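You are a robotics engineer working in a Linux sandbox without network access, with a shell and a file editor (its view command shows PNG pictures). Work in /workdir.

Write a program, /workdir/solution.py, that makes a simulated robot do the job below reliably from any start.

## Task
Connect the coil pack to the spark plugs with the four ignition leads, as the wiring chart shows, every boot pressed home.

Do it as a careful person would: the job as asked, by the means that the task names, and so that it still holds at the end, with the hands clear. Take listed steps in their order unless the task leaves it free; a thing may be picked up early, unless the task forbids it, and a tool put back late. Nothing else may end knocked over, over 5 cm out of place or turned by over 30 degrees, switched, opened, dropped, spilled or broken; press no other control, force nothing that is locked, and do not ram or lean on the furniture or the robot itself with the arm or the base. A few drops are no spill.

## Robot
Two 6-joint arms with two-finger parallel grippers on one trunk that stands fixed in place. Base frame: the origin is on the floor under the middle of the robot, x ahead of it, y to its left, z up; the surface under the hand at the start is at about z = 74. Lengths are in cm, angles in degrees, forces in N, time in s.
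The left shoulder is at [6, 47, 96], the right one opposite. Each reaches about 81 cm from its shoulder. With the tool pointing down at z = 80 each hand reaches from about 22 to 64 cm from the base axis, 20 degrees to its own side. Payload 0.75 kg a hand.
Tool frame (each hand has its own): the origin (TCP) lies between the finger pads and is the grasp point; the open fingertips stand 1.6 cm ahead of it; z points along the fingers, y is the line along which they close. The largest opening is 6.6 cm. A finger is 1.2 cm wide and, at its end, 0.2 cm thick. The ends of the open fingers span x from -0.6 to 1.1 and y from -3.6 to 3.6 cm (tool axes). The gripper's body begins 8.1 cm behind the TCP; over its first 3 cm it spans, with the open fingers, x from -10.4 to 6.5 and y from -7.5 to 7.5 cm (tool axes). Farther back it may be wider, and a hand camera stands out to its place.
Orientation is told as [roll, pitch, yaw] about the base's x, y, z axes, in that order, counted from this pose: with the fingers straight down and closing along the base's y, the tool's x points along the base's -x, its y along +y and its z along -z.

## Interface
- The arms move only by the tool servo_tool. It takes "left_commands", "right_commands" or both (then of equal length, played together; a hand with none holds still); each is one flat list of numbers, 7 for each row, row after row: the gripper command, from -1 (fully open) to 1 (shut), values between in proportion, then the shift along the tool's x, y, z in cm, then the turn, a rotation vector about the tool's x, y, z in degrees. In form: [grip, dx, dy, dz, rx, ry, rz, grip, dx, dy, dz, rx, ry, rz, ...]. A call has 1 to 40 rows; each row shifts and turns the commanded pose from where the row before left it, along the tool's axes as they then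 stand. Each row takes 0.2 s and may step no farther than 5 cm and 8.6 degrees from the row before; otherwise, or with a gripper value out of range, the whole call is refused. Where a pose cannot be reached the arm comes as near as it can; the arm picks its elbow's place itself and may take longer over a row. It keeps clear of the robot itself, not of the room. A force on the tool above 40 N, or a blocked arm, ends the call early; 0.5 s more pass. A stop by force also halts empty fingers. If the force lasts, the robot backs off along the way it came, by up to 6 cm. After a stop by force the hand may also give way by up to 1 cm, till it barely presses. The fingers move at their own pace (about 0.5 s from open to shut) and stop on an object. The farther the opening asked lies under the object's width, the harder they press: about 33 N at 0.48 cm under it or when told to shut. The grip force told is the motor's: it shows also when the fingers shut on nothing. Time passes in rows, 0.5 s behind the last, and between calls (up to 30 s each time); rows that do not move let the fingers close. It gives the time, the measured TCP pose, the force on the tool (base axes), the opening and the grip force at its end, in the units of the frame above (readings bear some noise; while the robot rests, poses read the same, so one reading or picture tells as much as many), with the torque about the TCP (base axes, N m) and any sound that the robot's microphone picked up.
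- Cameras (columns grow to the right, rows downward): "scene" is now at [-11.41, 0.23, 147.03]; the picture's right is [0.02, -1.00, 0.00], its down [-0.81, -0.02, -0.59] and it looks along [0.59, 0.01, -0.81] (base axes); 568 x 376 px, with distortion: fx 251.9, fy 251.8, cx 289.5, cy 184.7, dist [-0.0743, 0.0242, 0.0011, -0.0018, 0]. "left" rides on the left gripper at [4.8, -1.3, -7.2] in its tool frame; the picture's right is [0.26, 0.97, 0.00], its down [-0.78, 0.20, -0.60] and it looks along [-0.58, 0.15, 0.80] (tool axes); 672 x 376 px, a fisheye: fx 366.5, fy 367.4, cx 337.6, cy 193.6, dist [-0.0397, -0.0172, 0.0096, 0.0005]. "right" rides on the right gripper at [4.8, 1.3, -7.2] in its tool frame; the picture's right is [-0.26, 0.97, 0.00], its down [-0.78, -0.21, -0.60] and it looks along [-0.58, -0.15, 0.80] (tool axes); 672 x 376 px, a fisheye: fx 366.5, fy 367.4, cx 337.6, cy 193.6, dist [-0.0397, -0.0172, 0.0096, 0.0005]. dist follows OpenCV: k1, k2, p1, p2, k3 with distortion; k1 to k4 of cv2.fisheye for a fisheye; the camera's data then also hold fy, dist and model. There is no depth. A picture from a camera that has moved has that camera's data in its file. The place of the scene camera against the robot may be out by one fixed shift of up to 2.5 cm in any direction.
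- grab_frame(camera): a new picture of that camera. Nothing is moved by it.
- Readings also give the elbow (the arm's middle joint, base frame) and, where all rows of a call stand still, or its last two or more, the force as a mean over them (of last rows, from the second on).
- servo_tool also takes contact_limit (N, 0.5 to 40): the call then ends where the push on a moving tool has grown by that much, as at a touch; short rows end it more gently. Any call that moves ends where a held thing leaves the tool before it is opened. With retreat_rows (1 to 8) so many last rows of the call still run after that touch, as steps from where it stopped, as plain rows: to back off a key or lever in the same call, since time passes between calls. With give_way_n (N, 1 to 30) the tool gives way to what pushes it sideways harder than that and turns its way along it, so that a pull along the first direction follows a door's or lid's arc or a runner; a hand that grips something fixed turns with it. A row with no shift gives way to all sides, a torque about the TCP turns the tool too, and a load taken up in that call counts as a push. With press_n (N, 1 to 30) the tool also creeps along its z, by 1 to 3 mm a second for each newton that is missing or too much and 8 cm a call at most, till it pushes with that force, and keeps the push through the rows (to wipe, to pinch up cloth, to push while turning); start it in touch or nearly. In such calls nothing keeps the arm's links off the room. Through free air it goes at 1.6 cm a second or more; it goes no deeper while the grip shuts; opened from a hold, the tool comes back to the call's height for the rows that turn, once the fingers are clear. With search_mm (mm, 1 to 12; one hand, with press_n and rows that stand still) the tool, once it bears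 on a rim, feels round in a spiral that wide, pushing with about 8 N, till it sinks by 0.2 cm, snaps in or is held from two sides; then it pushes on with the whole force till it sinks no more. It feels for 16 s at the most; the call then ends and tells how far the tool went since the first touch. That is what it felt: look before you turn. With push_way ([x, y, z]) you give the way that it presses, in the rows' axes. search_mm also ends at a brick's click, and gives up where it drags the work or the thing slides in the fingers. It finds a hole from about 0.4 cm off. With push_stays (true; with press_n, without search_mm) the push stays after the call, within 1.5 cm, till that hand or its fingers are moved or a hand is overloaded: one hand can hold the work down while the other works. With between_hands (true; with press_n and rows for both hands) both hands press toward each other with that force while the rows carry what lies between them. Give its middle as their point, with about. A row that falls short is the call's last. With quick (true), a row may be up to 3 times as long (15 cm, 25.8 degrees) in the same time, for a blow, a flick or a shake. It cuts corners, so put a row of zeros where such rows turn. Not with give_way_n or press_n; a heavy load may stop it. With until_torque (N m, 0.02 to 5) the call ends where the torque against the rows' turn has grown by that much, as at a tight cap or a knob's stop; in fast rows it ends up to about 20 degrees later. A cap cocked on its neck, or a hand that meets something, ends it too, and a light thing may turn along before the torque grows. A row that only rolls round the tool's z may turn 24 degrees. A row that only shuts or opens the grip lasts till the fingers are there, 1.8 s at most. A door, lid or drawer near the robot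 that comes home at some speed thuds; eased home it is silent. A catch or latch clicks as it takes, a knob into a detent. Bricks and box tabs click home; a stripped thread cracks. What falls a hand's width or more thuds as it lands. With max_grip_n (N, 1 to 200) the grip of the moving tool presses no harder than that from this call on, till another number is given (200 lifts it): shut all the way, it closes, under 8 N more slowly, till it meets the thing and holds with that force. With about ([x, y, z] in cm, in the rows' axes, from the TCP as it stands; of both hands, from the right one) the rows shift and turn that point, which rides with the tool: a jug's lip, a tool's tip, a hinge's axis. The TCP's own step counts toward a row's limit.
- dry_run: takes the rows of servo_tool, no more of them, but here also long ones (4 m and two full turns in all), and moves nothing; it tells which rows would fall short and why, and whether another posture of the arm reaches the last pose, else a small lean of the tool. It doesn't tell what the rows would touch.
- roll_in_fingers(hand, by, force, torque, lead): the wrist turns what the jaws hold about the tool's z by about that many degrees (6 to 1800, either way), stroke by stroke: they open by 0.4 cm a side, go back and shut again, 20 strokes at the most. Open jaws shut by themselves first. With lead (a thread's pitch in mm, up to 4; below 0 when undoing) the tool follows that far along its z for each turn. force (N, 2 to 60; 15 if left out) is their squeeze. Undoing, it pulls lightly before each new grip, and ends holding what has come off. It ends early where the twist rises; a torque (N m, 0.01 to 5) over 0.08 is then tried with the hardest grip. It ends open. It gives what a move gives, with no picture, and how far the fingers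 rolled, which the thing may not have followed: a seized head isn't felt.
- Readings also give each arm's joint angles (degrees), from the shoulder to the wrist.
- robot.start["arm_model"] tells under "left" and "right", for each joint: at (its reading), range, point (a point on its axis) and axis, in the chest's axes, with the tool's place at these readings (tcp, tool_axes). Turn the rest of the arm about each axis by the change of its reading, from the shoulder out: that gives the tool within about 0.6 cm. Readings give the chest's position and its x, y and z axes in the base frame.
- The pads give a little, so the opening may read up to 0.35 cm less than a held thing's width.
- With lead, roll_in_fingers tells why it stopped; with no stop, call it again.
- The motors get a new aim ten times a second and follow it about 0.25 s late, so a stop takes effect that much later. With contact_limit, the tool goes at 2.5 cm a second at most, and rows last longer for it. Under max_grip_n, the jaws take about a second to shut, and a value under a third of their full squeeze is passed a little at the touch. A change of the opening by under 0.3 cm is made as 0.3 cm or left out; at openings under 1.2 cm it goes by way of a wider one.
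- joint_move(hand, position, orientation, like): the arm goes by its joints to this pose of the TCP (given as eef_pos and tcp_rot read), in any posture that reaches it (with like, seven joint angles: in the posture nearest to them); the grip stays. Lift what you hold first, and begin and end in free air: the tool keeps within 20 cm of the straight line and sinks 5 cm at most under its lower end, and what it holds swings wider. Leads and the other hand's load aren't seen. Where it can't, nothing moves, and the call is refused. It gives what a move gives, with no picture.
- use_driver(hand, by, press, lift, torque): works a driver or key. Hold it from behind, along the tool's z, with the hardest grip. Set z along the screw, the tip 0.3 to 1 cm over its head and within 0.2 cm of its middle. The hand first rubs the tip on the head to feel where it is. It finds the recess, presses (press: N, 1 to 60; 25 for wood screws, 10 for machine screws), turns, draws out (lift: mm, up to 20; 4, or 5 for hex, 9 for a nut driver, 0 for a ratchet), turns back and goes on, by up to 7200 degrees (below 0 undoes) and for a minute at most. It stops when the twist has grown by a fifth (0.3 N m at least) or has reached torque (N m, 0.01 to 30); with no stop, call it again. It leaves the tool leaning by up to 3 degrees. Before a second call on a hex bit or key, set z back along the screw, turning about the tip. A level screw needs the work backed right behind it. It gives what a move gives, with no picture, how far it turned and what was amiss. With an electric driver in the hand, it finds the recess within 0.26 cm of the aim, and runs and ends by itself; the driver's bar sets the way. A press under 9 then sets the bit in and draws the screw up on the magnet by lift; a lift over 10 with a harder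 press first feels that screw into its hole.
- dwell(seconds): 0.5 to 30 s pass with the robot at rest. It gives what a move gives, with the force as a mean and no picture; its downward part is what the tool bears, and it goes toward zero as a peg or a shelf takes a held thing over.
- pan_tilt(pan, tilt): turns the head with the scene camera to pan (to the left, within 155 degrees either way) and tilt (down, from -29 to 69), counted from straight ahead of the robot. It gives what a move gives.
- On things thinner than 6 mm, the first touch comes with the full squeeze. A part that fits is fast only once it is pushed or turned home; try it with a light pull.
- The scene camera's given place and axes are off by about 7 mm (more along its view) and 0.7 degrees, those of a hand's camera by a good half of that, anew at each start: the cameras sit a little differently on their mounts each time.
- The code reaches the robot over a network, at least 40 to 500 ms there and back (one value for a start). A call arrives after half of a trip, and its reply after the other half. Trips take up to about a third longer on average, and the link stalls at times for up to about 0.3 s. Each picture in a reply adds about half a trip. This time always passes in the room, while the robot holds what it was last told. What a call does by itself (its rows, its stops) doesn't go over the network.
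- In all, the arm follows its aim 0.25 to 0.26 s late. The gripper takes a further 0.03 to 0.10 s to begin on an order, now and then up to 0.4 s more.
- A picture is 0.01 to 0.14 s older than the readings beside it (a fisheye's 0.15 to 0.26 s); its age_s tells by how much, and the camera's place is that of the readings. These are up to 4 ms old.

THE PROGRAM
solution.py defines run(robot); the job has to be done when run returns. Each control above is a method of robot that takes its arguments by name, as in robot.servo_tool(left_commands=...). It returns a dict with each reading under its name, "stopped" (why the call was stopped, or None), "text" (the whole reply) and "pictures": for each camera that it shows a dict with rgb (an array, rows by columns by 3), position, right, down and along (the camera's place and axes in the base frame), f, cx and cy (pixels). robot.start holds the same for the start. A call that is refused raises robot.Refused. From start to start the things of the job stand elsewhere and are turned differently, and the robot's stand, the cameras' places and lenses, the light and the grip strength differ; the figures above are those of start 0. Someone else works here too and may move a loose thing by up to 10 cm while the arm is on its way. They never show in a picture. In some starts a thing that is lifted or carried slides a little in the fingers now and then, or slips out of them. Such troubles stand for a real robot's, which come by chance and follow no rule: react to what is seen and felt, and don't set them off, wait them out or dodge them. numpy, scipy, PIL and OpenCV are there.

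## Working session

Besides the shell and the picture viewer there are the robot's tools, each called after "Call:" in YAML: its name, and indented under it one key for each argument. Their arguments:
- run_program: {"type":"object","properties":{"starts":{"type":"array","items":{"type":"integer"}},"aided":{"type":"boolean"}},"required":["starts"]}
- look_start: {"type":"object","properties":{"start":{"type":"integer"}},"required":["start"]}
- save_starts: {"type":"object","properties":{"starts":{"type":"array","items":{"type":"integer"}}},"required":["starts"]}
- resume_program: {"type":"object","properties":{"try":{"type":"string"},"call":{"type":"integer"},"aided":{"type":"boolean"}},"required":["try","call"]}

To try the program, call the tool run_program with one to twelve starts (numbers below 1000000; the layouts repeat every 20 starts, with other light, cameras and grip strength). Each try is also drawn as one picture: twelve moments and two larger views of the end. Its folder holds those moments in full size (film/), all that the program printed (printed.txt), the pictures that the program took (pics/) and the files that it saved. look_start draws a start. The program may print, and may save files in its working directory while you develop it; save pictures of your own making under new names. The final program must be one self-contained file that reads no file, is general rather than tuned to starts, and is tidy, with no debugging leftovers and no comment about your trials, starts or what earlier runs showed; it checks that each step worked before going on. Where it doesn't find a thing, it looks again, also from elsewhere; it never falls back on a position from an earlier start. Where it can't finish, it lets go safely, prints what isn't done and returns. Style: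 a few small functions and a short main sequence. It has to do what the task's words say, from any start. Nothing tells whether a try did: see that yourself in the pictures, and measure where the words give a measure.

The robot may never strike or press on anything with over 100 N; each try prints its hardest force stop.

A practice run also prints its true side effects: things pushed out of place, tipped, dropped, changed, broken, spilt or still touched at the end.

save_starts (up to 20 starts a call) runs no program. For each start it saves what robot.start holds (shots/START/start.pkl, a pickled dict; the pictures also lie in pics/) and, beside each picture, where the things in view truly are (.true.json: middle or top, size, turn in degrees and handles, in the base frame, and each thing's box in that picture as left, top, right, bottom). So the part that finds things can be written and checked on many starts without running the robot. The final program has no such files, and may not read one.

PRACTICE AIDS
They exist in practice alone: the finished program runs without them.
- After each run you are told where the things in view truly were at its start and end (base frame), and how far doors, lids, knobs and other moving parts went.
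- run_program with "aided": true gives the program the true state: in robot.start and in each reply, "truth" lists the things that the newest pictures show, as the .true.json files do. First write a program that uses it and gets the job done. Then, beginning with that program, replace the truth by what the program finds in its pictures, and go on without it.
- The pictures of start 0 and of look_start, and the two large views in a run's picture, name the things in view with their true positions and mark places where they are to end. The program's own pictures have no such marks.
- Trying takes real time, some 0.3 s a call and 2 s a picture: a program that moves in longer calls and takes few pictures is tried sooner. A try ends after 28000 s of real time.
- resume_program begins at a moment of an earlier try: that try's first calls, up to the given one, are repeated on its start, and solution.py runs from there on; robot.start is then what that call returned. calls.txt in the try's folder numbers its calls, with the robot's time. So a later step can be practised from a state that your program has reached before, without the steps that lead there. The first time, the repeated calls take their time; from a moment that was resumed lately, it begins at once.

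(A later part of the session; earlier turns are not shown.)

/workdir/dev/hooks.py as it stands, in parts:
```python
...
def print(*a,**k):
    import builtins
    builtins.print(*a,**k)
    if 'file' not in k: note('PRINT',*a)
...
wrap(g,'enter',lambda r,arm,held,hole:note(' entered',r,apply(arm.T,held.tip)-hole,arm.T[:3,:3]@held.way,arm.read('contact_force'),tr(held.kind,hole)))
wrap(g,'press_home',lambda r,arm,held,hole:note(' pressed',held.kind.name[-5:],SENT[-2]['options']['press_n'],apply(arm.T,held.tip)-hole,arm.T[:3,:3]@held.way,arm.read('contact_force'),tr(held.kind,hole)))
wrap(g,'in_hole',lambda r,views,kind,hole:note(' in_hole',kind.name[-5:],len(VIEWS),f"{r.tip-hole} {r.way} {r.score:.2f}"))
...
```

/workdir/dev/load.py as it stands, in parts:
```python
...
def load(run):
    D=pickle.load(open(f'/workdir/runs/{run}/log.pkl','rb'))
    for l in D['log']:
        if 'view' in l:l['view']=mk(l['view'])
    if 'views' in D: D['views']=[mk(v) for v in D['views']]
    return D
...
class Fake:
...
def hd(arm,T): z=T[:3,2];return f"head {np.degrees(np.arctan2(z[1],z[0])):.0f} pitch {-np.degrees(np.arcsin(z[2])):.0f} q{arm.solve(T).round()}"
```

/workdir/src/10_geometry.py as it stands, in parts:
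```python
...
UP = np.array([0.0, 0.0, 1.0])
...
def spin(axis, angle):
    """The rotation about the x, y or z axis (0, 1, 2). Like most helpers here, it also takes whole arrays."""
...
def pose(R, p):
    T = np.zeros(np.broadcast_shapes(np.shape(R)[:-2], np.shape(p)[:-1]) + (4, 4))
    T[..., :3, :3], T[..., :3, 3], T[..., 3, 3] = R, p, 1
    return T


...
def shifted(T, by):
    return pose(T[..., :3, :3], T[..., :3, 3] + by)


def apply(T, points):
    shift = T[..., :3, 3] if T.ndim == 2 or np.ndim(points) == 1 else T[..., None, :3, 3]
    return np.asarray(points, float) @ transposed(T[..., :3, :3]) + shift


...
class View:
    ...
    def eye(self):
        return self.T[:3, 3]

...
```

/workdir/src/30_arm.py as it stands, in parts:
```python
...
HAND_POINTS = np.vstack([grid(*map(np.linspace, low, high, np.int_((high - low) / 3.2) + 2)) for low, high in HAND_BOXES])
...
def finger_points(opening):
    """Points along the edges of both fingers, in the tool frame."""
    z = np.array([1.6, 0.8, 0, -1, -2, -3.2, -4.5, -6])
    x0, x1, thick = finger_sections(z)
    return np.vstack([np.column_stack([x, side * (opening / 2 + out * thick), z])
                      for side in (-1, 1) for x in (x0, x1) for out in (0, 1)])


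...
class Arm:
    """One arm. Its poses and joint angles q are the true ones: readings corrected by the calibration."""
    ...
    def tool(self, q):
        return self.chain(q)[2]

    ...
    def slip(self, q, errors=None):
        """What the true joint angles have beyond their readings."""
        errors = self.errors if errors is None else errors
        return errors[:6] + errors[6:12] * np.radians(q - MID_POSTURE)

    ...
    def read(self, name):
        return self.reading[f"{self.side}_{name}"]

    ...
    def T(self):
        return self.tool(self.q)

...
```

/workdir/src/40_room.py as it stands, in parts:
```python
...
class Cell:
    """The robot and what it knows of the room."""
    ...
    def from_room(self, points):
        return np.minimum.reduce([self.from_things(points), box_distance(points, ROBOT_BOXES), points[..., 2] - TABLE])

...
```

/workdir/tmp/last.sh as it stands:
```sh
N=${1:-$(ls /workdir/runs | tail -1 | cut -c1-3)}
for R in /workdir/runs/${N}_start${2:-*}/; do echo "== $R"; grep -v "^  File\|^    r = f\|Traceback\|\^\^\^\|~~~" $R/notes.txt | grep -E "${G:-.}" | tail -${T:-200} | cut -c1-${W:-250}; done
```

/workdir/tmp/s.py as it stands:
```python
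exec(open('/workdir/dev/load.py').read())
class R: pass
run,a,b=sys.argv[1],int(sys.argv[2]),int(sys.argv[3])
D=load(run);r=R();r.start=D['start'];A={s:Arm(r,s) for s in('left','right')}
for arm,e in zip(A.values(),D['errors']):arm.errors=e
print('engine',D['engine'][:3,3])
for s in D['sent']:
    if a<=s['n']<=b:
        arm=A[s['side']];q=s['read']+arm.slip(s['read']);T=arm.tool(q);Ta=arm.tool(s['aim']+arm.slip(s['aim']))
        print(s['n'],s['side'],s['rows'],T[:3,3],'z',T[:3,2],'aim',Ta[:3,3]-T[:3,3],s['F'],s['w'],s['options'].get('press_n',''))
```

```bash
cd /workdir; sed -i "s/SENT\[-2\]\['options'\]\['press_n'\]/SENT[-2]['options'].get('press_n')/" dev/hooks.py; for s in 13 4 5; do W=230 G='call|entered|pressed|carried' sh tmp/last.sh 028 $s | head -40; done
```

```text
== /workdir/runs/028_start13/
#104 t207 c28  carried head -25 pitch 30 q[  50.   26.  108. -117.   24.  133.] [-0.43  0.37  1.58] w 1.67
#132 t247 c31  entered True [ 0.18 -0.11 -2.41] [ 0.01 -0.01 -1.  ] [-2.6, 0.8, 8.8] true [-0.13  0.04 -2.4 ] [-0.01  0.01 -1.  ]
#136 t265 c31    call servo_tool {'press_n': 25, 'give_way_n': 1} {'stopped': 'stopped in row 13 (left hand): the force on the tool passed its limit at 40 N (the readings are from after the stop); the commanded pose is now the mea
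#138 t269 c31    call servo_tool {'press_n': 28, 'give_way_n': 1} {'stopped': 'stopped in row 12 (left hand): the force on the tool passed its limit at 40 N (the readings are from after the stop); the commanded pose is now the mea
#140 t271 c31    call servo_tool {'press_n': 30, 'give_way_n': 1} {'stopped': 'stopped in row 5 (left hand): the force on the tool passed its limit at 40 N (the readings are from after the stop); the commanded pose is now the meas
#142 t274 c31    call servo_tool {'press_n': 30, 'give_way_n': 1} {'stopped': 'stopped in row 5 (left hand): the force on the tool passed its limit at 40 N (the readings are from after the stop); the commanded pose is now the meas
#199 t401 c45    call servo_tool {'press_n': 28, 'give_way_n': 1} {} ['left hand out of reach, approached as far as the arm can: row 19 (row 19: joint 2 at its end (1 is at the shoulder); short by 0.1 cm and 0.0 degrees)']
#201 t404 c45    call servo_tool {'press_n': 30, 'give_way_n': 1} {} ['left hand out of reach, approached as far as the arm can: row 6 (row 6: joint 2 at its end (1 is at the shoulder); short by 0.3 cm and 0.0 degrees)']
#203 t406 c45    call servo_tool {'press_n': 30, 'give_way_n': 1} {} ['left hand out of reach, approached as far as the arm can: row 4 (row 4: joint 2 at its end (1 is at the shoulder); short by 0.0 cm and 0.0 degrees)']
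#272 t552 c67    call servo_tool {'press_n': 28, 'give_way_n': 1} {'stopped': 'stopped in row 13 (left hand): the force on the tool passed its limit at 40 N (the readings are from after the stop); the commanded pose is now the mea
#274 t556 c67    call servo_tool {'press_n': 30, 'give_way_n': 1} {'stopped': 'stopped in row 13 (left hand): the force on the tool passed its limit at 40 N (the readings are from after the stop); the commanded pose is now the mea
#276 t560 c67    call servo_tool {'press_n': 30, 'give_way_n': 1} {'stopped': 'stopped in row 13 (left hand): the force on the tool passed its limit at 40 N (the readings are from after the stop); the commanded pose is now the mea
#347 t721 c89    call servo_tool {'press_n': 28, 'give_way_n': 1} {'stopped': 'stopped in row 13 (left hand): the force on the tool passed its limit at 40 N (the readings are from after the stop); the commanded pose is now the mea
#349 t724 c89    call servo_tool {'press_n': 30, 'give_way_n': 1} {'stopped': 'stopped in row 7 (left hand): the force on the tool passed its limit at 40 N (the readings are from after the stop); the commanded pose is now the meas
#351 t726 c89    call servo_tool {'press_n': 30, 'give_way_n': 1} {'stopped': 'stopped in row 7 (left hand): the force on the tool passed its limit at 40 N (the readings are from after the stop); the commanded pose is now the meas
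#421 t874 c113    call servo_tool {'press_n': 25, 'give_way_n': 1} {'stopped': 'stopped in row 13 (left hand): the force on the tool passed its limit at 40 N (the readings are from after the stop); the commanded pose is now the me
#423 t878 c113    call servo_tool {'press_n': 28, 'give_way_n': 1} {'stopped': 'stopped in row 13 (left hand): the force on the tool passed its limit at 40 N (the readings are from after the stop); the commanded pose is now the me
#425 t881 c113    call servo_tool {'press_n': 30, 'give_way_n': 1} {'stopped': 'stopped in row 13 (left hand): the force on the tool passed its limit at 42 N (the readings are from after the stop); the commanded pose is now the me
#427 t884 c113    call servo_tool {'press_n': 30, 'give_way_n': 1} {'stopped': 'stopped in row 7 (left hand): the force on the tool passed its limit at 40 N (the readings are from after the stop); the commanded pose is now the mea
#432 t890 c113    call servo_tool {'contact_limit': 24} {'stopped': "stopped in row 3 (left hand): the force on the tool changed by as much as was asked; the commanded pose now lies on the row's line, as far along as the tool got"
#480 t992 c124    call servo_tool {'press_n': 28, 'give_way_n': 1} {'stopped': 'stopped in row 13 (left hand): the force on the tool passed its limit at 40 N (the readings are from after the stop); the commanded pose is now the me
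#482 t995 c124    call servo_tool {'press_n': 30, 'give_way_n': 1} {'stopped': 'stopped in row 7 (left hand): the force on the tool passed its limit at 40 N (the readings are from after the stop); the commanded pose is now the mea
#484 t998 c124    call servo_tool {'press_n': 30, 'give_way_n': 1} {'stopped': 'stopped in row 7 (left hand): the force on the tool passed its limit at 40 N (the readings are from after the stop); the commanded pose is now the mea
#538 t1109 c134    call servo_tool {'press_n': 28, 'give_way_n': 1} {'stopped': 'stopped in row 14 (left hand): the force on the tool passed its limit at 40 N (the readings are from after the stop); the commanded pose is now the m
#540 t1112 c134    call servo_tool {'press_n': 30, 'give_way_n': 1} {'stopped': 'stopped in row 7 (left hand): the force on the tool passed its limit at 40 N (the readings are from after the stop); the commanded pose is now the me
#542 t1115 c134    call servo_tool {'press_n': 30, 'give_way_n': 1} {'stopped': 'stopped in row 7 (left hand): the force on the tool passed its limit at 40 N (the readings are from after the stop); the commanded pose is now the me
#610 t1269 c158  carried head 91 pitch 40 q[ 38.  44.  66.  54.  49. -82.] [-0.45 -0.22  1.47] w 1.68
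#633 t1303 c160  entered True [ 0.06  0.24 -2.58] [ 0.    0.03 -1.  ] [-7.4, -7.1, 10.8] true [-0.15 -0.06 -2.6 ] [-0.   -0.02 -1.  ]
#635 t1313 c160    call servo_tool {'press_n': 17, 'give_way_n': 1} {'heard': 'snap'} 
#636 t1318 c160  pressed black 17 [ 0.12  0.55 -4.81] [ 0.02  0.09 -1.  ] [-0.9, 1.2, 16.0] true [-0.15  0.01 -4.8 ] [-0. -0. -1.]
#707 t1463 c202  carried head 85 pitch 31 q[  49.   34.  101.  105.   31. -128.] [-0.11 -0.56  1.7 ] w 1.53
#731 t1494 c203  entered True [ 0.04  0.22 -1.  ] [ 0.01  0.02 -1.  ] [-5.9, -9.6, 15.9] true [-0.16 -0.09 -0.96] [ 0.   -0.02 -1.  ]
#732 t1499 c203    call servo_tool {'press_n': 13, 'give_way_n': 1} {'heard': 'snap'} 
#733 t1504 c203  pressed  grey 13 [ 0.11  0.3  -1.46] [ 0.03  0.06 -1.  ] [-3.5, -4.1, 19.1] true [-0.16 -0.06 -1.36] [ 0. -0. -1.]
#798 t1638 c228  carried head -65 pitch 29 q[  24.   22.  114.  104.   36. -130.] [-0.3   0.35  1.88] w 1.67
#825 t1681 c231  entered True [ 0.11 -0.2  -2.7 ] [ 0.01 -0.01 -1.  ] [-0.6, 1.1, 6.3] true [-0.24  0.06 -2.6 ] [-0.01  0.02 -1.  ]
#828 t1696 c232    call servo_tool {'press_n': 21, 'give_way_n': 1} {'stopped': 'stopped in row 21 (left hand): the force on the tool passed its limit at 40 N (the readings are from after the stop); the commanded pose is now the m
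#830 t1702 c232  pressed black 17 [ 0.29 -0.62 -4.92] [ 0.05 -0.09 -0.99] [-2.3, 0.5, 10.3] true [-0.22  0.01 -4.8 ] [-0.  0. -1.]
#912 t1917 c291  carried head -80 pitch 44 q[  43.   22.  115.   82.   26. -109.] [0.11 0.35 2.08] w 1.53
== /workdir/runs/028_start4/
#94 t210 c22  carried head -25 pitch 29 q[ 53.  42.  77. -84.  24.  97.] [-0.35  0.32  1.4 ] w 1.6
#116 t243 c24  entered True [ 0.1  -0.06 -2.68] [-0.    0.01 -1.  ] [0.6, -0.3, 5.2] true [-0.09 -0.25 -2.5 ] [-0.02  0.01 -1.  ]
#117 t248 c24    call servo_tool {'press_n': 13, 'give_way_n': 1} {'stopped': 'stopped in row 20 (left hand): the force on the tool passed its limit at 40 N (the readings are from after the stop); the commanded pose is now the mea
#119 t252 c24    call servo_tool {'press_n': 17, 'give_way_n': 1} {'stopped': 'stopped in row 13 (left hand): the force on the tool passed its limit at 40 N (the readings are from after the stop); the commanded pose is now the mea
#121 t256 c24    call servo_tool {'press_n': 21, 'give_way_n': 1} {'stopped': 'stopped in row 13 (left hand): the force on the tool passed its limit at 40 N (the readings are from after the stop); the commanded pose is now the mea
#123 t261 c24    call servo_tool {'press_n': 25, 'give_way_n': 1} {'stopped': 'stopped in row 12 (left hand): the force on the tool passed its limit at 43 N (the readings are from after the stop); the commanded pose is now the mea
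#125 t265 c24    call servo_tool {'press_n': 28, 'give_way_n': 1} {'stopped': 'stopped in row 12 (left hand): the force on the tool passed its limit at 44 N (the readings are from after the stop); the commanded pose is now the mea
#127 t268 c24    call servo_tool {'press_n': 30, 'give_way_n': 1} {'stopped': 'stopped in row 7 (left hand): the force on the tool passed its limit at 40 N (the readings are from after the stop); the commanded pose is now the meas
#129 t273 c24    call servo_tool {'press_n': 30, 'give_way_n': 1} {'stopped': 'stopped in row 13 (left hand): the force on the tool passed its limit at 42 N (the readings are from after the stop); the commanded pose is now the mea
#183 t386 c34    call servo_tool {'press_n': 13, 'give_way_n': 1} {'stopped': 'stopped in row 7 (left hand): the force on the tool passed its limit at 40 N (the readings are from after the stop); the commanded pose is now the meas
#185 t391 c34    call servo_tool {'press_n': 17, 'give_way_n': 1} {'stopped': 'stopped in row 13 (left hand): the force on the tool passed its limit at 41 N (the readings are from after the stop); the commanded pose is now the mea
#187 t395 c34    call servo_tool {'press_n': 21, 'give_way_n': 1} {'stopped': 'stopped in row 13 (left hand): the force on the tool passed its limit at 43 N (the readings are from after the stop); the commanded pose is now the mea
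    wrap(g,'press_home',lambda r,arm,held,hole:note(' pressed',held.kind.name[-5:],SENT[-2]['options']['press_n'],apply(arm.T,held.tip)-hole,arm.T[:3,:3]@held.way,arm.read('contact_force'),tr(held.kind,hole)))
== /workdir/runs/028_start5/
#90 t194 c27  carried head -20 pitch 29 q[ 51.  37.  87. -92.  27. 108.] [-0.34  0.28  1.47] w 1.69
#111 t222 c29  entered True [ 0.03 -0.03 -2.25] [-0.01  0.   -1.  ] [-0.8, -0.8, 8.4] true [-0.32 -0.36 -2.3 ] [-0.  0. -1.]
#114 t237 c29    call servo_tool {'press_n': 21, 'give_way_n': 1} {'stopped': 'stopped in row 20 (left hand): the force on the tool passed its limit at 40 N (the readings are from after the stop); the commanded pose is now the mea
#116 t243 c29  pressed black 17 [ 0.62 -0.37 -4.85] [ 0.07 -0.04 -1.  ] [-4.8, 3.9, 13.4] true [-0.32 -0.36 -4.8 ] [-0.  0. -1.]
#160 t322 c36  carried head 75 pitch 38 q[  41.   28.  108.   95.   27. -119.] [-0.46 -0.27  1.53] w 1.55
#180 t347 c38  entered True [ 0.09  0.15 -0.96] [ 0.01  0.01 -1.  ] [-2.5, -4.8, 14.0] true [-0.41 -0.27 -0.86] [-0.02  0.01 -1.  ]
#181 t352 c38    call servo_tool {'press_n': 13, 'give_way_n': 1} {'heard': 'snap'} 
#182 t357 c38  pressed  grey 13 [ 0.15  0.31 -1.52] [ 0.03  0.05 -1.  ] [-2.6, -4.5, 18.2] true [-0.38 -0.28 -1.36] [-0.  0. -1.]
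#236 t467 c61  carried head 70 pitch 36 q[ 34.  39.  78.  65.  32. -84.] [-0.27 -0.27  1.61] w 1.68
#260 t502 c64  entered True [ 0.12  0.22 -2.56] [ 0.01  0.02 -1.  ] [-7.8, -7.0, 12.8] true [-0.38 -0.42 -2.6 ] [-0.01 -0.02 -1.  ]
#263 t516 c64    call servo_tool {'press_n': 21, 'give_way_n': 1} {'stopped': 'stopped in row 16 (right hand): the force on the tool passed its limit at 48 N (the readings are from after the stop); the commanded pose is now the me
#265 t522 c64  pressed black 17 [ 0.33  0.   -4.91] [ 0.03 -0.02 -1.  ] [-2.4, -2.1, 16.8] true [-0.38 -0.42 -4.8 ] [-0.   -0.02 -1.  ]
#320 t640 c80  carried head -11 pitch 30 q[ 70.  48.  75. -68.  67. 114.] [-0.05 -0.4   1.73] w 1.37
#342 t667 c81  entered True [ 0.12 -0.07 -0.91] [ 0.02 -0.   -1.  ] [-2.9, -6.3, 12.4] true [-0.39 -0.28 -0.76] [-0.02  0.   -1.  ]
#344 t677 c81    call servo_tool {'press_n': 17, 'give_way_n': 1} {'heard': 'snap'} 
#345 t682 c81  pressed  grey 17 [ 0.17 -0.09 -1.45] [ 0.04  0.03 -1.  ] [0.3, -0.3, 17.0] true [-0.43 -0.27 -1.36] [-0.03  0.   -1.  ]
#348 t686 c81    call servo_tool {'contact_limit': 24} {'stopped': "stopped in row 2 (right hand): the force on the tool changed by as much as was asked; the commanded pose now lies on the row's line, as far along as the tool got"
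#403 t824 c106  carried head -70 pitch 29 q[  25.   33.   95.   89.   38. -115.] [-0.39  0.38  1.5 ] w 1.69
#427 t860 c109  entered True [ 0.13 -0.21 -2.71] [ 0.01 -0.02 -1.  ] [-1.6, 2.0, 8.1] true [-0.3 -0.3 -2.6] [-0.01  0.02 -1.  ]
#429 t870 c109    call servo_tool {'press_n': 17, 'give_way_n': 1} {'heard': 'snap'} 
#430 t875 c109  pressed black 17 [ 0.25 -0.29 -4.96] [ 0.03 -0.03 -1.  ] [-1.1, -0.2, 13.8] true [-0.28 -0.36 -4.8 ] [-0.  0. -1.]
#475 t978 c128  carried head -75 pitch 38 q[  44.   31.  103.   93.   24. -114.] [-0.24  0.38  1.79] w 1.33
#499 t1005 c129  entered True [ 0.15 -0.16 -1.04] [ 0.02 -0.01 -1.  ] [0.9, 0.1, 7.0] true [-0.31 -0.36 -0.96] [ 0.01  0.01 -1.  ]
#500 t1010 c129    call servo_tool {'press_n': 13, 'give_way_n': 1} {'heard': 'snap'} 
#501 t1015 c129  pressed  grey 13 [ 0.16 -0.17 -1.52] [ 0.03 -0.03 -1.  ] [-0.4, 0.6, 14.8] true [-0.33 -0.28 -1.36] [ 0.  0. -1.]
#554 t1132 c159    call servo_tool {} {'stopped': 'stopped in row 1 (right hand): the force on the tool passed its limit at 47 N (the readings are from after the stop); the commanded pose is now the measured one'} 
#614 t1257 c183  carried head 76 pitch 29 q[  24.   35.   90.   83.   44. -111.] [-0.4  -0.21  1.58] w 1.67
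#637 t1293 c186  entered True [ 0.1   0.05 -2.5 ] [ 0.01 -0.01 -1.  ] [-4.7, -3.2, 9.9] true [-0.44 -0.41 -2.6 ] [-0.01 -0.01 -1.  ]
#640 t1308 c186    call servo_tool {'press_n': 21, 'give_way_n': 1} {'heard': 'snap'} 
#641 t1313 c186  pressed black 21 [ 0.44  0.7  -4.7 ] [ 0.06  0.1  -0.99] [3.1, 3.2, 16.6] true [-0.44 -0.41 -4.8 ] [-0.01 -0.01 -1.  ]
#679 t1406 c205  carried head 9 pitch 38 q[ 69.  48.  69. -62.  51.  96.] [-0.04 -0.74  1.53] w 1.53
#704 t1435 c207  entered True [ 0.13  0.   -0.85] [ 0.02 -0.   -1.  ] [-3.1, -10.2, 12.3] true [-0.34 -0.27 -0.76] [-0.02  0.01 -1.  ]
#706 t1445 c207    call servo_tool {'press_n': 17, 'give_way_n': 1} {'heard': 'snap'} 
#707 t1450 c207  pressed  grey 17 [ 0.18  0.01 -1.45] [ 0.04  0.03 -1.  ] [3.5, 2.2, 16.2] true [-0.34 -0.27 -1.36] [-0.02  0.01 -1.  ]
#710 t1454 c207    call servo_tool {'contact_limit': 24} {'stopped': "stopped in row 2 (right hand): the force on the tool changed by as much as was asked; the commanded pose now lies on the row's line, as far along as the tool go
```

```bash
cd /workdir; python tmp/s.py 028_start4 112 135; python tmp/s.py 028_start13 128 148;  python tmp/s.py 028_start5 340 352; ls runs/028_start4; sed -n 115,121p runs/028_start4/calls.txt | cut -c1-600
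```

```text
engine [53.05 -4.73 74.  ]
112 left 1 [52.21 -0.92 88.16] z [ 0.82 -0.39 -0.42] aim [0.24 0.16 0.78] [2.3, -1.3, 2.6] 2.43 
113 left 1 [52.26 -0.81 87.74] z [ 0.82 -0.39 -0.42] aim [0.22 0.21 0.47] [-0.9, 1.7, 3.6] 2.43 
114 left 1 [52.25 -0.8  87.13] z [ 0.82 -0.39 -0.42] aim [0.24 0.23 0.37] [2.7, -3.0, 4.6] 2.43 
115 left 1 [52.24 -0.84 86.5 ] z [ 0.82 -0.38 -0.42] aim [ 0.1  -0.25  0.87] [-3.5, 6.8, 4.1] 2.43 
116 left 22 [52.38 -0.92 85.76] z [ 0.82 -0.38 -0.42] aim [-0.03 -0.18  1.61] [0.6, -0.3, 5.2] 2.43 7
133 left 2 [52.34 -1.   83.55] z [ 0.94 -0.32 -0.11] aim [0.01 0.01 0.01] [-1.7, 2.4, -0.3] 3.95 
134 left 6 [49.18  0.37 88.84] z [ 0.94 -0.32 -0.13] aim [-0.06 -0.48  2.52] [6.2, -9.5, -7.2] 3.95 
135 left 29 [ 29.    40.02 103.96] z [-0.  0. -1.] aim [-0.01 -0.02  0.4 ] [0.7, 0.3, 0.6] 3.95 
engine [48.17  4.99 74.  ]
128 left 1 [47.82  8.78 87.42] z [ 0.84 -0.38 -0.4 ] aim [0.17 0.03 0.48] [1.5, -2.5, 4.4] 2.41 
129 left 1 [47.79  8.73 87.04] z [ 0.84 -0.38 -0.39] aim [ 0.08 -0.44  0.6 ] [-0.5, 1.2, 4.9] 2.41 
130 left 1 [47.78  8.75 86.54] z [ 0.84 -0.38 -0.39] aim [ 0.1  -0.45  0.65] [-2.1, 3.7, 5.0] 2.41 
131 left 1 [47.86  8.77 86.22] z [ 0.83 -0.38 -0.4 ] aim [ 0.31 -0.24  0.54] [-7.9, 7.3, 6.9] 2.41 
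132 left 22 [47.88  8.69 85.69] z [ 0.84 -0.38 -0.38] aim [ 0.3  -0.16  1.07] [-2.6, 0.8, 8.8] 2.41 7
133 left 22 [47.85  8.75 85.26] z [ 0.85 -0.39 -0.35] aim [ 0.03 -0.05  0.43] [5.2, -6.9, 7.9] 2.41 13
134 left 22 [47.8   8.79 84.18] z [ 0.84 -0.39 -0.37] aim [ 0.05 -0.04  1.08] [4.4, -3.4, 16.5] 2.41 17
135 left 22 [47.86  8.77 83.74] z [ 0.86 -0.4  -0.33] aim [-0.06  0.02  0.44] [3.8, -3.2, 23.7] 2.41 21
146 left 2 [47.93  8.89 83.6 ] z [ 0.9  -0.4  -0.17] aim [-0.12 -0.09 -0.04] [-0.6, 0.9, 7.4] 3.88 
147 left 6 [42.55 11.68 87.54] z [ 0.9  -0.39 -0.18] aim [-0.13 -0.5   1.58] [5.3, -4.7, -7.7] 3.93 
148 left 33 [ 28.74  39.91 103.93] z [-0.  0. -1.] aim [0.25 0.09 0.42] [-2.7, 0.4, -1.8] 3.93 
engine [53.34  0.36 74.  ]
340 right 1 [40.59 -1.52 83.38] z [ 0.86 -0.15 -0.5 ] aim [0.18 0.08 0.01] [-0.7, 1.9, 5.7] 1.6 
341 right 1 [40.6  -1.5  83.06] z [ 0.86 -0.15 -0.5 ] aim [-0.12  0.45 -0.06] [-2.7, -6.3, 10.3] 1.6 
342 right 22 [40.64 -1.48 82.95] z [ 0.86 -0.15 -0.49] aim [-0.17  0.44  0.06] [-2.9, -6.3, 12.4] 1.6 7
343 right 22 [40.64 -1.55 82.83] z [ 0.87 -0.14 -0.47] aim [0.   0.07 0.12] [-3.7, -9.5, 17.8] 1.58 13
344 right 22 [40.61 -1.6  82.49] z [ 0.88 -0.13 -0.46] aim [0.03 0.05 0.34] [-2.5, -7.8, 19.4] 1.58 17
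345 right 22 [40.61 -1.6  82.4 ] z [ 0.87 -0.13 -0.47] aim [ 0.   -0.    0.09] [0.3, -0.3, 17.0] 1.58 13
347 right 2 [40.51 -1.72 81.85] z [ 0.87 -0.14 -0.47] aim [0.1  0.12 0.55] [0.4, 1.5, 3.5] 2.58 
351 left 22 [ 28.84  40.04 103.95] z [ 0.  0. -1.] aim [-0.07  0.16  0.41] [5.2, -2.5, 3.4] 6.59 
calls.txt
film
film.png
log.pkl
notes.txt
pics
printed.txt
solution.py
115 237.8 s servo_tool
116 243.0 s servo_tool
117 247.8 s servo_tool
118 248.8 s joint_move
119 252.2 s servo_tool
120 253.2 s joint_move
121 256.5 s servo_tool
```

```bash
cd /workdir; for s in 13 4 5 14; do W=200 G='plan|took|measured|carried' sh tmp/last.sh 028 $s | head -14; done
```

```text
== /workdir/runs/028_start13/
#89 t177 c27  plan left 0.4 head -176 pitch 63 q[17. 51. 72.  9. 82. 17.] [0.88 0.   0.47] 0.7
#100 t192 c27  took [-0.07  0.05 -0.08] w 1.65 29.9
#104 t207 c28  carried head -25 pitch 30 q[  50.   26.  108. -117.   24.  133.] [-0.43  0.37  1.58] w 1.67
#112 t220 c29  measured 16 [ 0.09  0.05 -0.45] [ 0.03  0.02 -0.07] 0.59 at [-0.77  0.56  1.73] [-0.09  0.06 -0.99] true [-0.94  0.64  1.73] [-0.1   0.07 -0.99]
#121 t232 c31  measured 19 [ 0.02 -0.01 -0.1 ] [ 0. -0. -0.] 0.59 at [-0.27  0.55  0.48] [-0.02  0.01 -1.  ] true [-0.49  0.67  0.4 ] [-0.03  0.02 -1.  ]
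#136 t265 c31    call servo_tool {'press_n': 25, 'give_way_n': 1} {'stopped': 'stopped in row 13 (left hand): the force on the tool passed its limit at 40 N (the readings are from after the stop); the
#138 t269 c31    call servo_tool {'press_n': 28, 'give_way_n': 1} {'stopped': 'stopped in row 12 (left hand): the force on the tool passed its limit at 40 N (the readings are from after the stop); the
#140 t271 c31    call servo_tool {'press_n': 30, 'give_way_n': 1} {'stopped': 'stopped in row 5 (left hand): the force on the tool passed its limit at 40 N (the readings are from after the stop); the 
#142 t274 c31    call servo_tool {'press_n': 30, 'give_way_n': 1} {'stopped': 'stopped in row 5 (left hand): the force on the tool passed its limit at 40 N (the readings are from after the stop); the 
#182 t360 c43  plan left 0.2 head 24 pitch 34 q[ 60.  50.  71. -62.  69. 114.] [0.82 0.   0.57] 0.7
#182 t360 c43  plan right 1.0 head 34 pitch 38 q[ 58.  53.  62. -51.  25.  62.] [0.78 0.   0.63] 0.7
#194 t376 c44  took [0.11 0.08 0.06] w 2.45 30.0
#254 t513 c66  plan left 0.5 head 6 pitch 38 q[ 57.  41.  87. -69.  48. 109.] [0.78 0.   0.63] 0.7
== /workdir/runs/028_start4/
#77 t172 c22  plan left 4.5 head -158 pitch 66 q[24. 58. 57. 17. 82. 16.] [0.93 0.   0.37] 1.2
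#77 t172 c22  plan left 0.8 head 174 pitch 62 q[16. 54. 68.  4. 86.  8.] [0.88 0.   0.47] 0.7
#91 t197 c22  took [-0.08  0.    0.09] w 1.63 32.9
#94 t210 c22  carried head -25 pitch 29 q[ 53.  42.  77. -84.  24.  97.] [-0.35  0.32  1.4 ] w 1.6
#102 t222 c24  measured 12 [ 0.15 -0.03  0.1 ] [ 0.03  0.01 -0.05] 0.58 at [-0.31  0.24  1.23] [-0.06  0.04 -1.  ] true [-0.41 -0.06  1.31] [-0.08  0.03 -1.  ]
#117 t248 c24    call servo_tool {'press_n': 13, 'give_way_n': 1} {'stopped': 'stopped in row 20 (left hand): the force on the tool passed its limit at 40 N (the readings are from after the stop); the
#119 t252 c24    call servo_tool {'press_n': 17, 'give_way_n': 1} {'stopped': 'stopped in row 13 (left hand): the force on the tool passed its limit at 40 N (the readings are from after the stop); the
#121 t256 c24    call servo_tool {'press_n': 21, 'give_way_n': 1} {'stopped': 'stopped in row 13 (left hand): the force on the tool passed its limit at 40 N (the readings are from after the stop); the
#123 t261 c24    call servo_tool {'press_n': 25, 'give_way_n': 1} {'stopped': 'stopped in row 12 (left hand): the force on the tool passed its limit at 43 N (the readings are from after the stop); the
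#125 t265 c24    call servo_tool {'press_n': 28, 'give_way_n': 1} {'stopped': 'stopped in row 12 (left hand): the force on the tool passed its limit at 44 N (the readings are from after the stop); the
#127 t268 c24    call servo_tool {'press_n': 30, 'give_way_n': 1} {'stopped': 'stopped in row 7 (left hand): the force on the tool passed its limit at 40 N (the readings are from after the stop); the 
#129 t273 c24    call servo_tool {'press_n': 30, 'give_way_n': 1} {'stopped': 'stopped in row 13 (left hand): the force on the tool passed its limit at 42 N (the readings are from after the stop); the
#169 t366 c34  plan left 0.3 head -70 pitch 39 q[ 39.  50.  67.  58.  29. -76.] [0.78 0.   0.63] 0.7
== /workdir/runs/028_start5/
#77 t154 c26  plan left 0.4 head -173 pitch 62 q[  5.  32. 115.   7.  61.   8.] [0.88 0.   0.47] 0.7
#77 t154 c27  plan left 0.5 head -149 pitch 62 q[ 16.  39. 100.  23.  63.  33.] [0.88 0.   0.47] 0.7
#87 t182 c27  took [-0.09  0.   -0.06] w 1.68 24.2
#90 t194 c27  carried head -20 pitch 29 q[ 51.  37.  87. -92.  27. 108.] [-0.34  0.28  1.47] w 1.69
#98 t206 c29  measured 12 [ 0.04 -0.02 -0.06] [ 0.01 -0.01 -0.02] 0.64 at [-0.39  0.25  1.46] [-0.04  0.01 -1.  ] true [-0.69 -0.09  1.4 ] [-0.05  0.02 -1.  ]
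#114 t237 c29    call servo_tool {'press_n': 21, 'give_way_n': 1} {'stopped': 'stopped in row 20 (left hand): the force on the tool passed its limit at 40 N (the readings are from after the stop); the
#142 t297 c35  plan left 1.1 head -8 pitch 32 q[ 57.  51.  67. -73.  42.  96.] [0.8 0.  0.6] 0.7
#142 t297 c35  plan right 0.2 head 68 pitch 34 q[  38.   46.   76.   78.   25. -100.] [0.8 0.  0.6] 0.7
#157 t314 c36  took [ 0.08 -0.11  0.1 ] w 1.55 24.0
#160 t322 c36  carried head 75 pitch 38 q[  41.   28.  108.   95.   27. -119.] [-0.46 -0.27  1.53] w 1.55
#168 t332 c38  measured 23 [-0.07  0.05  0.24] [-0.    0.02  0.  ] 0.65 at [-0.43 -0.02  1.43] [-0.03 -0.01 -1.  ] true [-0.74 -0.26  1.54] [-0.03  0.01 -1.  ]
#221 t429 c61  plan right 3.8 head 157 pitch 53 q[23. 55. 69. 26. 85. 11.] [0.82 0.   0.57] 1.2
#221 t429 c61  plan right 2.2 head 169 pitch 55 q[11. 55. 67. 12. 90. 18.] [0.82 0.   0.57] 0.7
== /workdir/runs/028_start14/
#77 t156 c23  plan left 1.1 head 154 pitch 62 q[ 42.  33. 113.   9.  62.  10.] [0.88 0.   0.47] 0.7
#84 t174 c24  took [-0.04 -0.04  0.  ] w 1.59 33.1
#87 t186 c24  carried head -25 pitch 29 q[  60.   27.  106. -105.   31.  125.] [-0.44  0.41  1.75] w 1.57
#95 t202 c26  measured 12 [-0.03  0.01  0.24] [-0.01  0.01  0.02] 0.57 at [-0.21  0.27  1.67] [ 0.01  0.02 -1.  ] true [-0.36 -0.21  1.7 ] [-0.03  0.01 -1.  ]
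#163 t364 c41  plan left 7.7 head 12 pitch 31 q[ 68.  52.  66. -66.  68. 111.] [0.73 0.   0.68] 1.2
#163 t364 c41  plan right 0.5 head 79 pitch 33 q[  42.   40.   90.   91.   30. -128.] [0.8 0.  0.6] 0.7
#172 t378 c42  took [-0.31  0.34  0.08] w 1.01 32.6
#175 t386 c43  carried head 80 pitch 37 q[  50.   20.  123.  115.   26. -136.] [-0.04 -0.2   2.04] w 1.36
#183 t396 c45  measured 30 [-0.67 -0.07  1.  ] [-0.15  0.01  0.16] 0.64 at [0.29 1.03 1.91] [ 0.02  0.21 -0.98] true [-0.42  0.56  2.08] [-0.19  0.09 -0.98]
#192 t408 c46  measured 33 [-0.14 -0.01 -0.12] [-0.01 -0.    0.  ] 0.48 at [-0.11 -0.24  0.66] [ 0.   -0.01 -1.  ] true [-0.34 -0.42  0.84] [-0.  0. -1.]
#252 t527 c67  plan right 1.9 head -172 pitch 51 q[40. 43. 97. 20. 76. 20.] [0.78 0.   0.63] 0.7
#252 t527 c67  plan right 0.9 head -170 pitch 51 q[ 27.  39. 107.  11.  73.  10.] [0.78 0.   0.63] 0.7
#259 t551 c67  took [ 0.07  0.1  -0.06] w 1.57 32.7
```

```bash
cd /workdir; cat > tmp/clr.py <<'E'
exec(open('/workdir/dev/load.py').read())
import glob
for run in sorted(glob.glob('/workdir/runs/028*')):
    run=run.split('/')[-1]
    D=pickle.load(open(f'/workdir/runs/{run}/log.pkl','rb'))
    r=Fake();r.start=D['start'];cell=Cell(r);cell.engine,cell.chart=D['engine'],D['chart']
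    A={a.side:a for a in cell.arms}
    for a,e in zip(cell.arms,D['errors']):a.errors=e
    S=D['sent'];out=[]
    notes=open(f'/workdir/runs/{run}/notes.txt').read().split('\n')
    for i,s in enumerate(S):
        if s['options'].get('press_n')==7:
            arm=A[s['side']];q=s['read']+arm.slip(s['read']);T=arm.tool(q)
            black=s['w']>2.0
            dz=(T[2,3]-(83.45 if black else 82.3))
            T2=shifted(T,-UP*dz)
            c=[cell.from_room(apply(T2@pose(spin(1,a),[0,0,0]),HAND_POINTS)).min() for a in (0,5,-5)]
            f=cell.from_room(apply(T2,finger_points(s['w']))).min()
            st=[l for l in notes if l.startswith('#') and s['n']<int(l.split()[0][1:])<s['n']+14 and 'press_n' in l]
            print(run,s['n'],s['side'],'B' if black else 'g',hd(arm,T),'clr',np.round(c,1),'%.1f'%f,[(l.split("'press_n': ")[1][:2],'snap' if 'snap' in l else 'STOP' if 'stopped' in l else 'r') for l in st])
E
OMP_NUM_THREADS=1 python tmp/clr.py | sed "s/[(),']//g"
```

```text
028_start0 112 left B head -24 pitch 28 q[  60.   33.  105. -114.   34.  137.] clr [1.7 2.1 1. ] 0.2 [21 snap]
028_start0 390 left g head -3 pitch 36 q[ 81.  50.  73. -63.  62. 111.] clr [1.9 2.5 1.9] 0.3 [13 snap]
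028_start0 474 right B head 35 pitch 21 q[  57.   34.  111. -144.   37.  159.] clr [ 0.4  0.7 -0.3] 0.3 [28 STOP 30 STOP 30 STOP]
028_start0 640 right g head -30 pitch 44 q[ 77.  52.  65. -44.  83. 120.] clr [3.3 4.1 2.7] 0.2 [17 snap]
028_start0 933 right B head 20 pitch 27 q[ 69.  56.  60. -76.  44.  98.] clr [1.9 2.5 0.9] 0.2 [17 snap]
028_start11 112 left B head -85 pitch 40 q[ 39.  47.  70.  59.  40. -85.] clr [1.5 2.4 0.7] 0.1 [21 snap]
028_start11 183 left g head -28 pitch 34 q[ 74.  51.  73. -77.  38. 102.] clr [5.4 5.9 4.9] 0.3 [13 STOP 17 STOP 21 snap]
028_start11 269 right B head 107 pitch 35 q[  25.   46.   73.   61.   68. -110.] clr [ 0.7  1.6 -0.1] 0.1 [25 snap]
028_start11 390 right g head -25 pitch 28 q[ 75.  49.  81. -62.  79. 131.] clr [5.3 5.8 3.9] 0.4 [13 snap]
028_start11 480 left B head -69 pitch 28 q[  35.   37.   99.  112.   32. -133.] clr [3.  3.4 2.7] 0.2 [21 snap]
028_start11 596 left g head -83 pitch 36 q[  51.   37.   98.  100.   26. -123.] clr [3.5 4.2 2.9] 0.3 [13 snap]
028_start11 670 right B head 110 pitch 35 q[  18.   44.   80.   59.   74. -120.] clr [3.5 4.  3. ] 0.1 [21 snap]
028_start11 759 right g head -6 pitch 22 q[ 78.  52.  78. -77.  72. 128.] clr [3.4 4.8 2.2] 0.5 [13 snap 13 r]
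028_start13 132 left B head -24 pitch 22 q[  51.   34.  109. -137.   37.  155.] clr [0.9 1.5 0.3] 0.3 [25 STOP 28 STOP 30 STOP 30 STOP]
028_start13 633 right B head 90 pitch 37 q[ 38.  48.  69.  63.  45. -93.] clr [1.1 2.  0.3] 0.1 [17 snap]
028_start13 731 right g head 85 pitch 29 q[  49.   40.  100.  115.   34. -138.] clr [2.5 3.1 1.8] 0.4 [13 snap]
028_start13 825 left B head -65 pitch 27 q[  24.   30.  114.  115.   40. -143.] clr [2.7 3.2 2.4] 0.2 [21 snap]
028_start13 934 left g head -81 pitch 43 q[  43.   27.  115.   96.   27. -124.] clr [4.2 4.8 3.5] 0.2 [13 snap]
028_start14 109 left B head -26 pitch 30 q[  59.   33.  106. -114.   32.  136.] clr [1.7 2.  1.2] 0.2 [17 snap]
028_start14 211 right g head 80 pitch 48 q[  51.   23.  118.   86.   19. -108.] clr [4.8 5.4 4.2] 0.2 [13 snap]
028_start14 286 right B head 111 pitch 22 q[  31.   49.   76.   77.   69. -121.] clr [-1.4 -0.6 -2.1] 0.3 [21 snap]
028_start14 357 left g head -94 pitch 37 q[  51.   34.  106.   97.   33. -129.] clr [2.4 3.  2. ] 0.3 [13 snap]
028_start14 430 left B head -120 pitch 20 q[  22.   47.   78.   69.   84. -125.] clr [2.  2.3 1.8] 0.4 []
028_start14 455 left B head -120 pitch 20 q[  23.   49.   78.   69.   83. -126.] clr [1.9 2.3 1.8] 0.3 [21 snap]
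028_start14 549 left g head -83 pitch 36 q[  51.   27.  117.  117.   29. -141.] clr [3.4 4.1 2.8] 0.3 []
028_start14 571 left g head -84 pitch 33 q[  51.   30.  118.  125.   34. -149.] clr [3.  3.6 2.3] 0.3 [13 snap]
028_start14 651 right B head 115 pitch 21 q[  23.   48.   81.   72.   78. -128.] clr [2.5 2.8 2.3] 0.3 [21 snap]
028_start14 730 right g head -0 pitch 37 q[ 82.  52.  68. -60.  67. 110.] clr [1.5 2.2 1.3] 0.3 [13 snap]
028_start15 113 left B head -25 pitch 27 q[  54.   37.   99. -122.   30.  139.] clr [1.5 1.8 0.8] 0.2 [17 snap]
028_start15 183 right g head 19 pitch 37 q[ 69.  32. 110. -93.  38. 128.] clr [7.  7.2 6.4] 0.3 [17 snap]
028_start15 258 right B head 100 pitch 41 q[ 33.  49.  66.  56.  57. -97.] clr [1.7 2.6 0.9] 0.0 [17 snap]
028_start15 324 right g head -12 pitch 28 q[ 76.  50.  76. -67.  72. 121.] clr [5.4 6.5 4. ] 0.4 [13 snap]
028_start15 394 left B head -70 pitch 33 q[  29.   32.  105.  100.   34. -127.] clr [3.6 4.1 3.2] 0.2 [21 snap]
028_start15 464 left g head -29 pitch 36 q[  67.   32.  109. -104.   31.  131.] clr [5.7 6.3 5.2] 0.3 [13 snap]
028_start15 545 right B head 101 pitch 22 q[  22.   47.   82.   78.   68. -124.] clr [4.1 4.4 3.8] 0.3 [17 snap]
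028_start15 616 right g head 4 pitch 28 q[ 77.  53.  69. -73.  62. 114.] clr [5.3 6.5 3.9] 0.4 [21 snap]
028_start17 116 left B head -4 pitch 27 q[ 55.  48.  77. -85.  44. 112.] clr [1.7 2.2 0.8] 0.2 [21 snap]
028_start17 190 left g head -93 pitch 39 q[  46.   47.   77.   69.   38. -100.] clr [1.6 2.4 0.8] 0.3 [13 snap]
028_start17 264 right B head 66 pitch 38 q[ 36.  42.  80.  70.  25. -87.] clr [1.2 2.1 0.4] 0.1 [17 snap]
028_start17 349 right g head -11 pitch 35 q[ 69.  50.  73. -63.  65. 112.] clr [6.8 7.2 6.3] 0.3 [13 snap]
028_start17 430 left B head -60 pitch 35 q[  29.   34.   99.   99.   25. -120.] clr [3.3 3.8 2.8] 0.1 [21 snap]
028_start17 522 left g head -70 pitch 39 q[  46.   33.  104.  107.   19. -130.] clr [4.7 5.3 4.1] 0.2 [21 snap]
028_start17 606 right B head 60 pitch 22 q[  28.   37.  102.  125.   37. -145.] clr [2.2 2.6 2. ] 0.3 [21 snap]
028_start17 717 right g head 4 pitch 36 q[ 71.  55.  62. -62.  57. 100.] clr [7.3 8.1 6.5] 0.3 [13 snap]
028_start18 113 left B head -24 pitch 40 q[ 56.  42.  80. -64.  27.  82.] clr [2.5 3.1 2. ] 0.1 [21 snap]
028_start18 178 right g head 76 pitch 34 q[  39.   26.  125.  122.   36. -150.] clr [3.2 3.8 2.6] 0.3 [13 snap]
028_start18 252 right B head 111 pitch 32 q[  25.   51.   67.   62.   72. -111.] clr [ 0.3  1.1 -0.5] 0.1 [21 snap]
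028_start18 322 right g head -25 pitch 34 q[ 73.  47.  81. -58.  76. 127.] clr [5.5 6.1 5. ] 0.3 [13 snap]
028_start18 404 left B head -70 pitch 21 q[  33.   38.  102.  121.   41. -143.] clr [3.  3.3 2.8] 0.3 [21 snap]
028_start18 476 left g head -84 pitch 37 q[  50.   37.   99.   97.   26. -121.] clr [3.6 4.2 3. ] 0.3 [13 snap]
028_start18 556 right B head 105 pitch 21 q[  15.   47.   83.   74.   76. -128.] clr [3.8 4.1 3.4] 0.4 [17 snap]
028_start18 645 right g head -11 pitch 31 q[ 76.  52.  71. -64.  72. 116.] clr [6.1 6.4 4.7] 0.3 [13 snap]
028_start19 109 left B head 25 pitch 35 q[ 65.  45.  76. -59.  73. 115.] clr [1.8 2.3 1.5] 0.1 [21 snap]
028_start19 184 right g head 90 pitch 52 q[ 54.  29. 105.  59.  26. -85.] clr [4.6 5.  4.2] 0.2 [13 snap]
028_start19 263 right B head 110 pitch 14 q[  34.   55.   70.   86.   71. -122.] clr [-2.6 -1.9 -3.3] 0.2 [25 STOP 28 STOP 30 snap]
028_start19 596 left B head -59 pitch 28 q[  31.   22.  127.  136.   37. -158.] clr [2.2 2.7 1.8] 0.2 [17 snap]
028_start19 682 left g head 14 pitch 50 q[ 75.  35.  94. -48.  62. 117.] clr [3.5 4.1 2.8] 0.2 [13 snap]
028_start4 116 left B head -25 pitch 25 q[  53.   47.   79. -107.   27.  122.] clr [1.4 1.9 0.4] 0.3 [13 STOP 17 STOP 21 STOP 25 STOP 28 STOP 30 STOP 30 STOP]
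028_start5 111 left B head -19 pitch 28 q[  51.   42.   86. -103.   29.  121.] clr [1.9 2.2 0.9] 0.2 [21 snap]
028_start5 180 right g head 74 pitch 37 q[  41.   32.  109.  108.   28. -133.] clr [3.8 4.4 3.2] 0.3 [13 snap]
028_start5 260 right B head 69 pitch 30 q[  34.   44.   82.   91.   30. -112.] clr [-0.1  0.7 -0.9] 0.2 [21 snap]
028_start5 342 right g head -10 pitch 29 q[ 70.  51.  74. -70.  66. 120.] clr [6.1 6.8 5.3] 0.4 [17 snap]
028_start5 427 left B head -71 pitch 25 q[  25.   40.   95.  101.   42. -129.] clr [3.1 3.5 2.9] 0.3 [17 snap]
028_start5 499 left g head -75 pitch 36 q[  44.   35.  103.  108.   26. -129.] clr [3.4 4.  2.8] 0.3 [13 snap]
028_start5 637 right B head 75 pitch 28 q[  24.   40.   90.   91.   43. -123.] clr [3.9 4.2 3.6] 0.2 [21 snap]
028_start5 704 right g head 8 pitch 36 q[ 70.  53.  66. -65.  52.  98.] clr [7.1 7.5 6.4] 0.3 [17 snap]
028_start6 117 left B head -24 pitch 27 q[  63.   40.   93. -105.   35.  128.] clr [1.6 2.  0.8] 0.2 [17 snap]
028_start6 180 right g head 27 pitch 32 q[  71.   25.  130. -120.   43.  158.] clr [2.7 2.9 2.8] 0.3 [21 snap]
028_start6 256 right B head 105 pitch 36 q[  28.   40.   86.   65.   60. -114.] clr [0.9 1.8 0.1] 0.1 [17 snap]
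028_start6 374 right g head -24 pitch 28 q[ 80.  47.  84. -60.  82. 133.] clr [2.3 2.2 2.1] 0.4 [13 snap]
028_start6 450 left B head -70 pitch 21 q[  37.   34.  111.  130.   42. -151.] clr [2.8 3.1 2.6] 0.3 [17 snap]
028_start6 528 left g head -35 pitch 31 q[  75.   37.  105. -109.   36.  136.] clr [2.9 2.9 2.7] 0.4 [21 STOP 25 STOP 28 STOP 30 STOP 30 r]
028_start6 614 right B head 81 pitch 22 q[  21.   32.  114.  102.   56. -143.] clr [3.7 4.  3.5] 0.3 [17 snap]
028_start9 110 left B head -25 pitch 27 q[ 53.  49.  74. -97.  25. 111.] clr [1.5 1.7 0.8] 0.2 [13 STOP 17 snap]
028_start9 180 right g head 70 pitch 36 q[  35.   28.  118.  116.   31. -139.] clr [3.6 4.1 3.2] 0.3 [13 snap]
028_start9 256 right B head 70 pitch 39 q[ 29.  38.  88.  71.  33. -97.] clr [1.5 2.3 0.6] 0.1 [17 snap]
028_start9 328 right g head -32 pitch 43 q[ 65.  50.  70. -49.  75. 115.] clr [6.2 6.6 5.7] 0.2 [13 snap]
028_start9 682 right B head 60 pitch 22 q[  21.   36.  107.  121.   43. -146.] clr [2.3 2.7 2.1] 0.3 [21 snap]
028_start9 767 right g head 24 pitch 43 q[ 63.  38.  91. -70.  29.  96.] clr [6.3 6.8 5.9] 0.2 [13 snap]
```

```bash
cd /workdir; cat > tmp/k.py <<'E'
exec(open('/workdir/dev/load.py').read())
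def jac(arm,q):
    T=arm.tool(q);Ts=arm.tool(q+0.01*np.eye(6))
    return np.vstack([(Ts[:,:3,3]-T[:3,3]).T/100/np.radians(0.01),Rotation.from_matrix(Ts[:,:3,:3]@T[:3,:3].T).as_rotvec().T/np.radians(0.01)])
for run in ['028_start4','028_start5','028_start14','028_start17','028_start18','028_start15']:
  D=pickle.load(open(f'/workdir/runs/{run}/log.pkl','rb'))
  r=Fake();r.start=D['start']
  for side in('left','right'):
    arm=Arm(r,side);X=[];Y=[]
    for s in D['sent']:
        if s['side']!=side or s['options']:continue
        q=s['read'];J=jac(arm,q);A=-inv(J.T)[:3];g=J.T@[0,0,1,0,0,0]
        X.append(np.hstack([A*(s['aim']-q),(A*g)[:,[1,2,3,4]],A[:,1:3]]));Y.append(s['F'])
    X=np.vstack(X);Y=np.ravel(Y)
    f=least_squares(lambda x:X@x-Y,np.zeros(X.shape[1]),loss='soft_l1',f_scale=0.5)
    print(run,side,len(Y)//3,f.x,'res',np.median(np.abs(f.fun)).round(2),np.percentile(np.abs(f.fun),90).round(2),'sig',np.median(np.abs(Y)))
E
OMP_NUM_THREADS=1 python tmp/k.py
```

```text
028_start4 left 86 [ 0.18  2.15  1.62 -0.36 -3.21  0.08 -7.41 -7.72 -5.26 -2.87 -0.76 -1.23] res 1.3 4.17 sig 3.75
028_start4 right 35 [ 0.59  2.44  1.54 -0.58 -5.16 -0.26 -3.91  4.53 12.41 14.34  0.05  2.2 ] res 1.04 3.65 sig 5.6
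028_start5 left 216 [ 0.84  2.11  1.49 -0.16 -2.61  0.08 -6.08 -6.28 -3.98 -0.95 -0.63 -1.06] res 1.42 4.67 sig 3.0
028_start5 right 307 [ 1.41  2.35  1.33 -0.13  0.12 -0.12 -5.36 -4.28 -1.49 -3.89 -0.11 -0.56] res 1.68 5.4 sig 4.0
028_start14 left 279 [ 0.84  2.25  1.31 -0.11 -1.32  0.07 -3.39 -4.88  0.46  0.67  0.26 -0.91] res 1.54 4.91 sig 3.3
028_start14 right 256 [ 0.66  2.27  1.45  0.05 -0.93 -0.09 -8.1  -3.98 -1.98 -1.31 -1.57 -0.48] res 1.29 4.43 sig 3.2
028_start17 left 277 [ 0.79  2.4   1.88 -0.29 -2.69  0.15 -6.58 -6.59 -2.93 -1.21 -0.86 -0.93] res 1.26 4.21 sig 3.5
028_start17 right 261 [ 0.72  1.86  1.39  0.02 -1.1  -0.06 -6.95 -6.71 -6.19 -3.44 -1.3  -1.05] res 1.61 5.05 sig 3.2
028_start18 left 219 [ 0.73  2.29  1.6  -0.11 -2.97  0.02 -7.75 -5.67 -4.48 -0.24 -1.43 -0.68] res 1.35 4.05 sig 3.7
028_start18 right 258 [ 0.95  2.46  1.57  0.    0.36 -0.18 -6.27 -3.77 -4.29 -5.36 -0.47 -0.15] res 1.06 3.85 sig 3.1
028_start15 left 205 [ 0.77  2.24  1.38 -0.06 -1.41  0.07 -7.77 -5.44 -2.87 -0.32 -1.41 -0.98] res 1.21 3.59 sig 2.8
028_start15 right 250 [ 1.14  2.11  1.81 -0.23 -1.97  0.01 -6.26 -2.38 -3.46 -1.38 -0.99  0.42] res 1.41 4.1 sig 3.5
```

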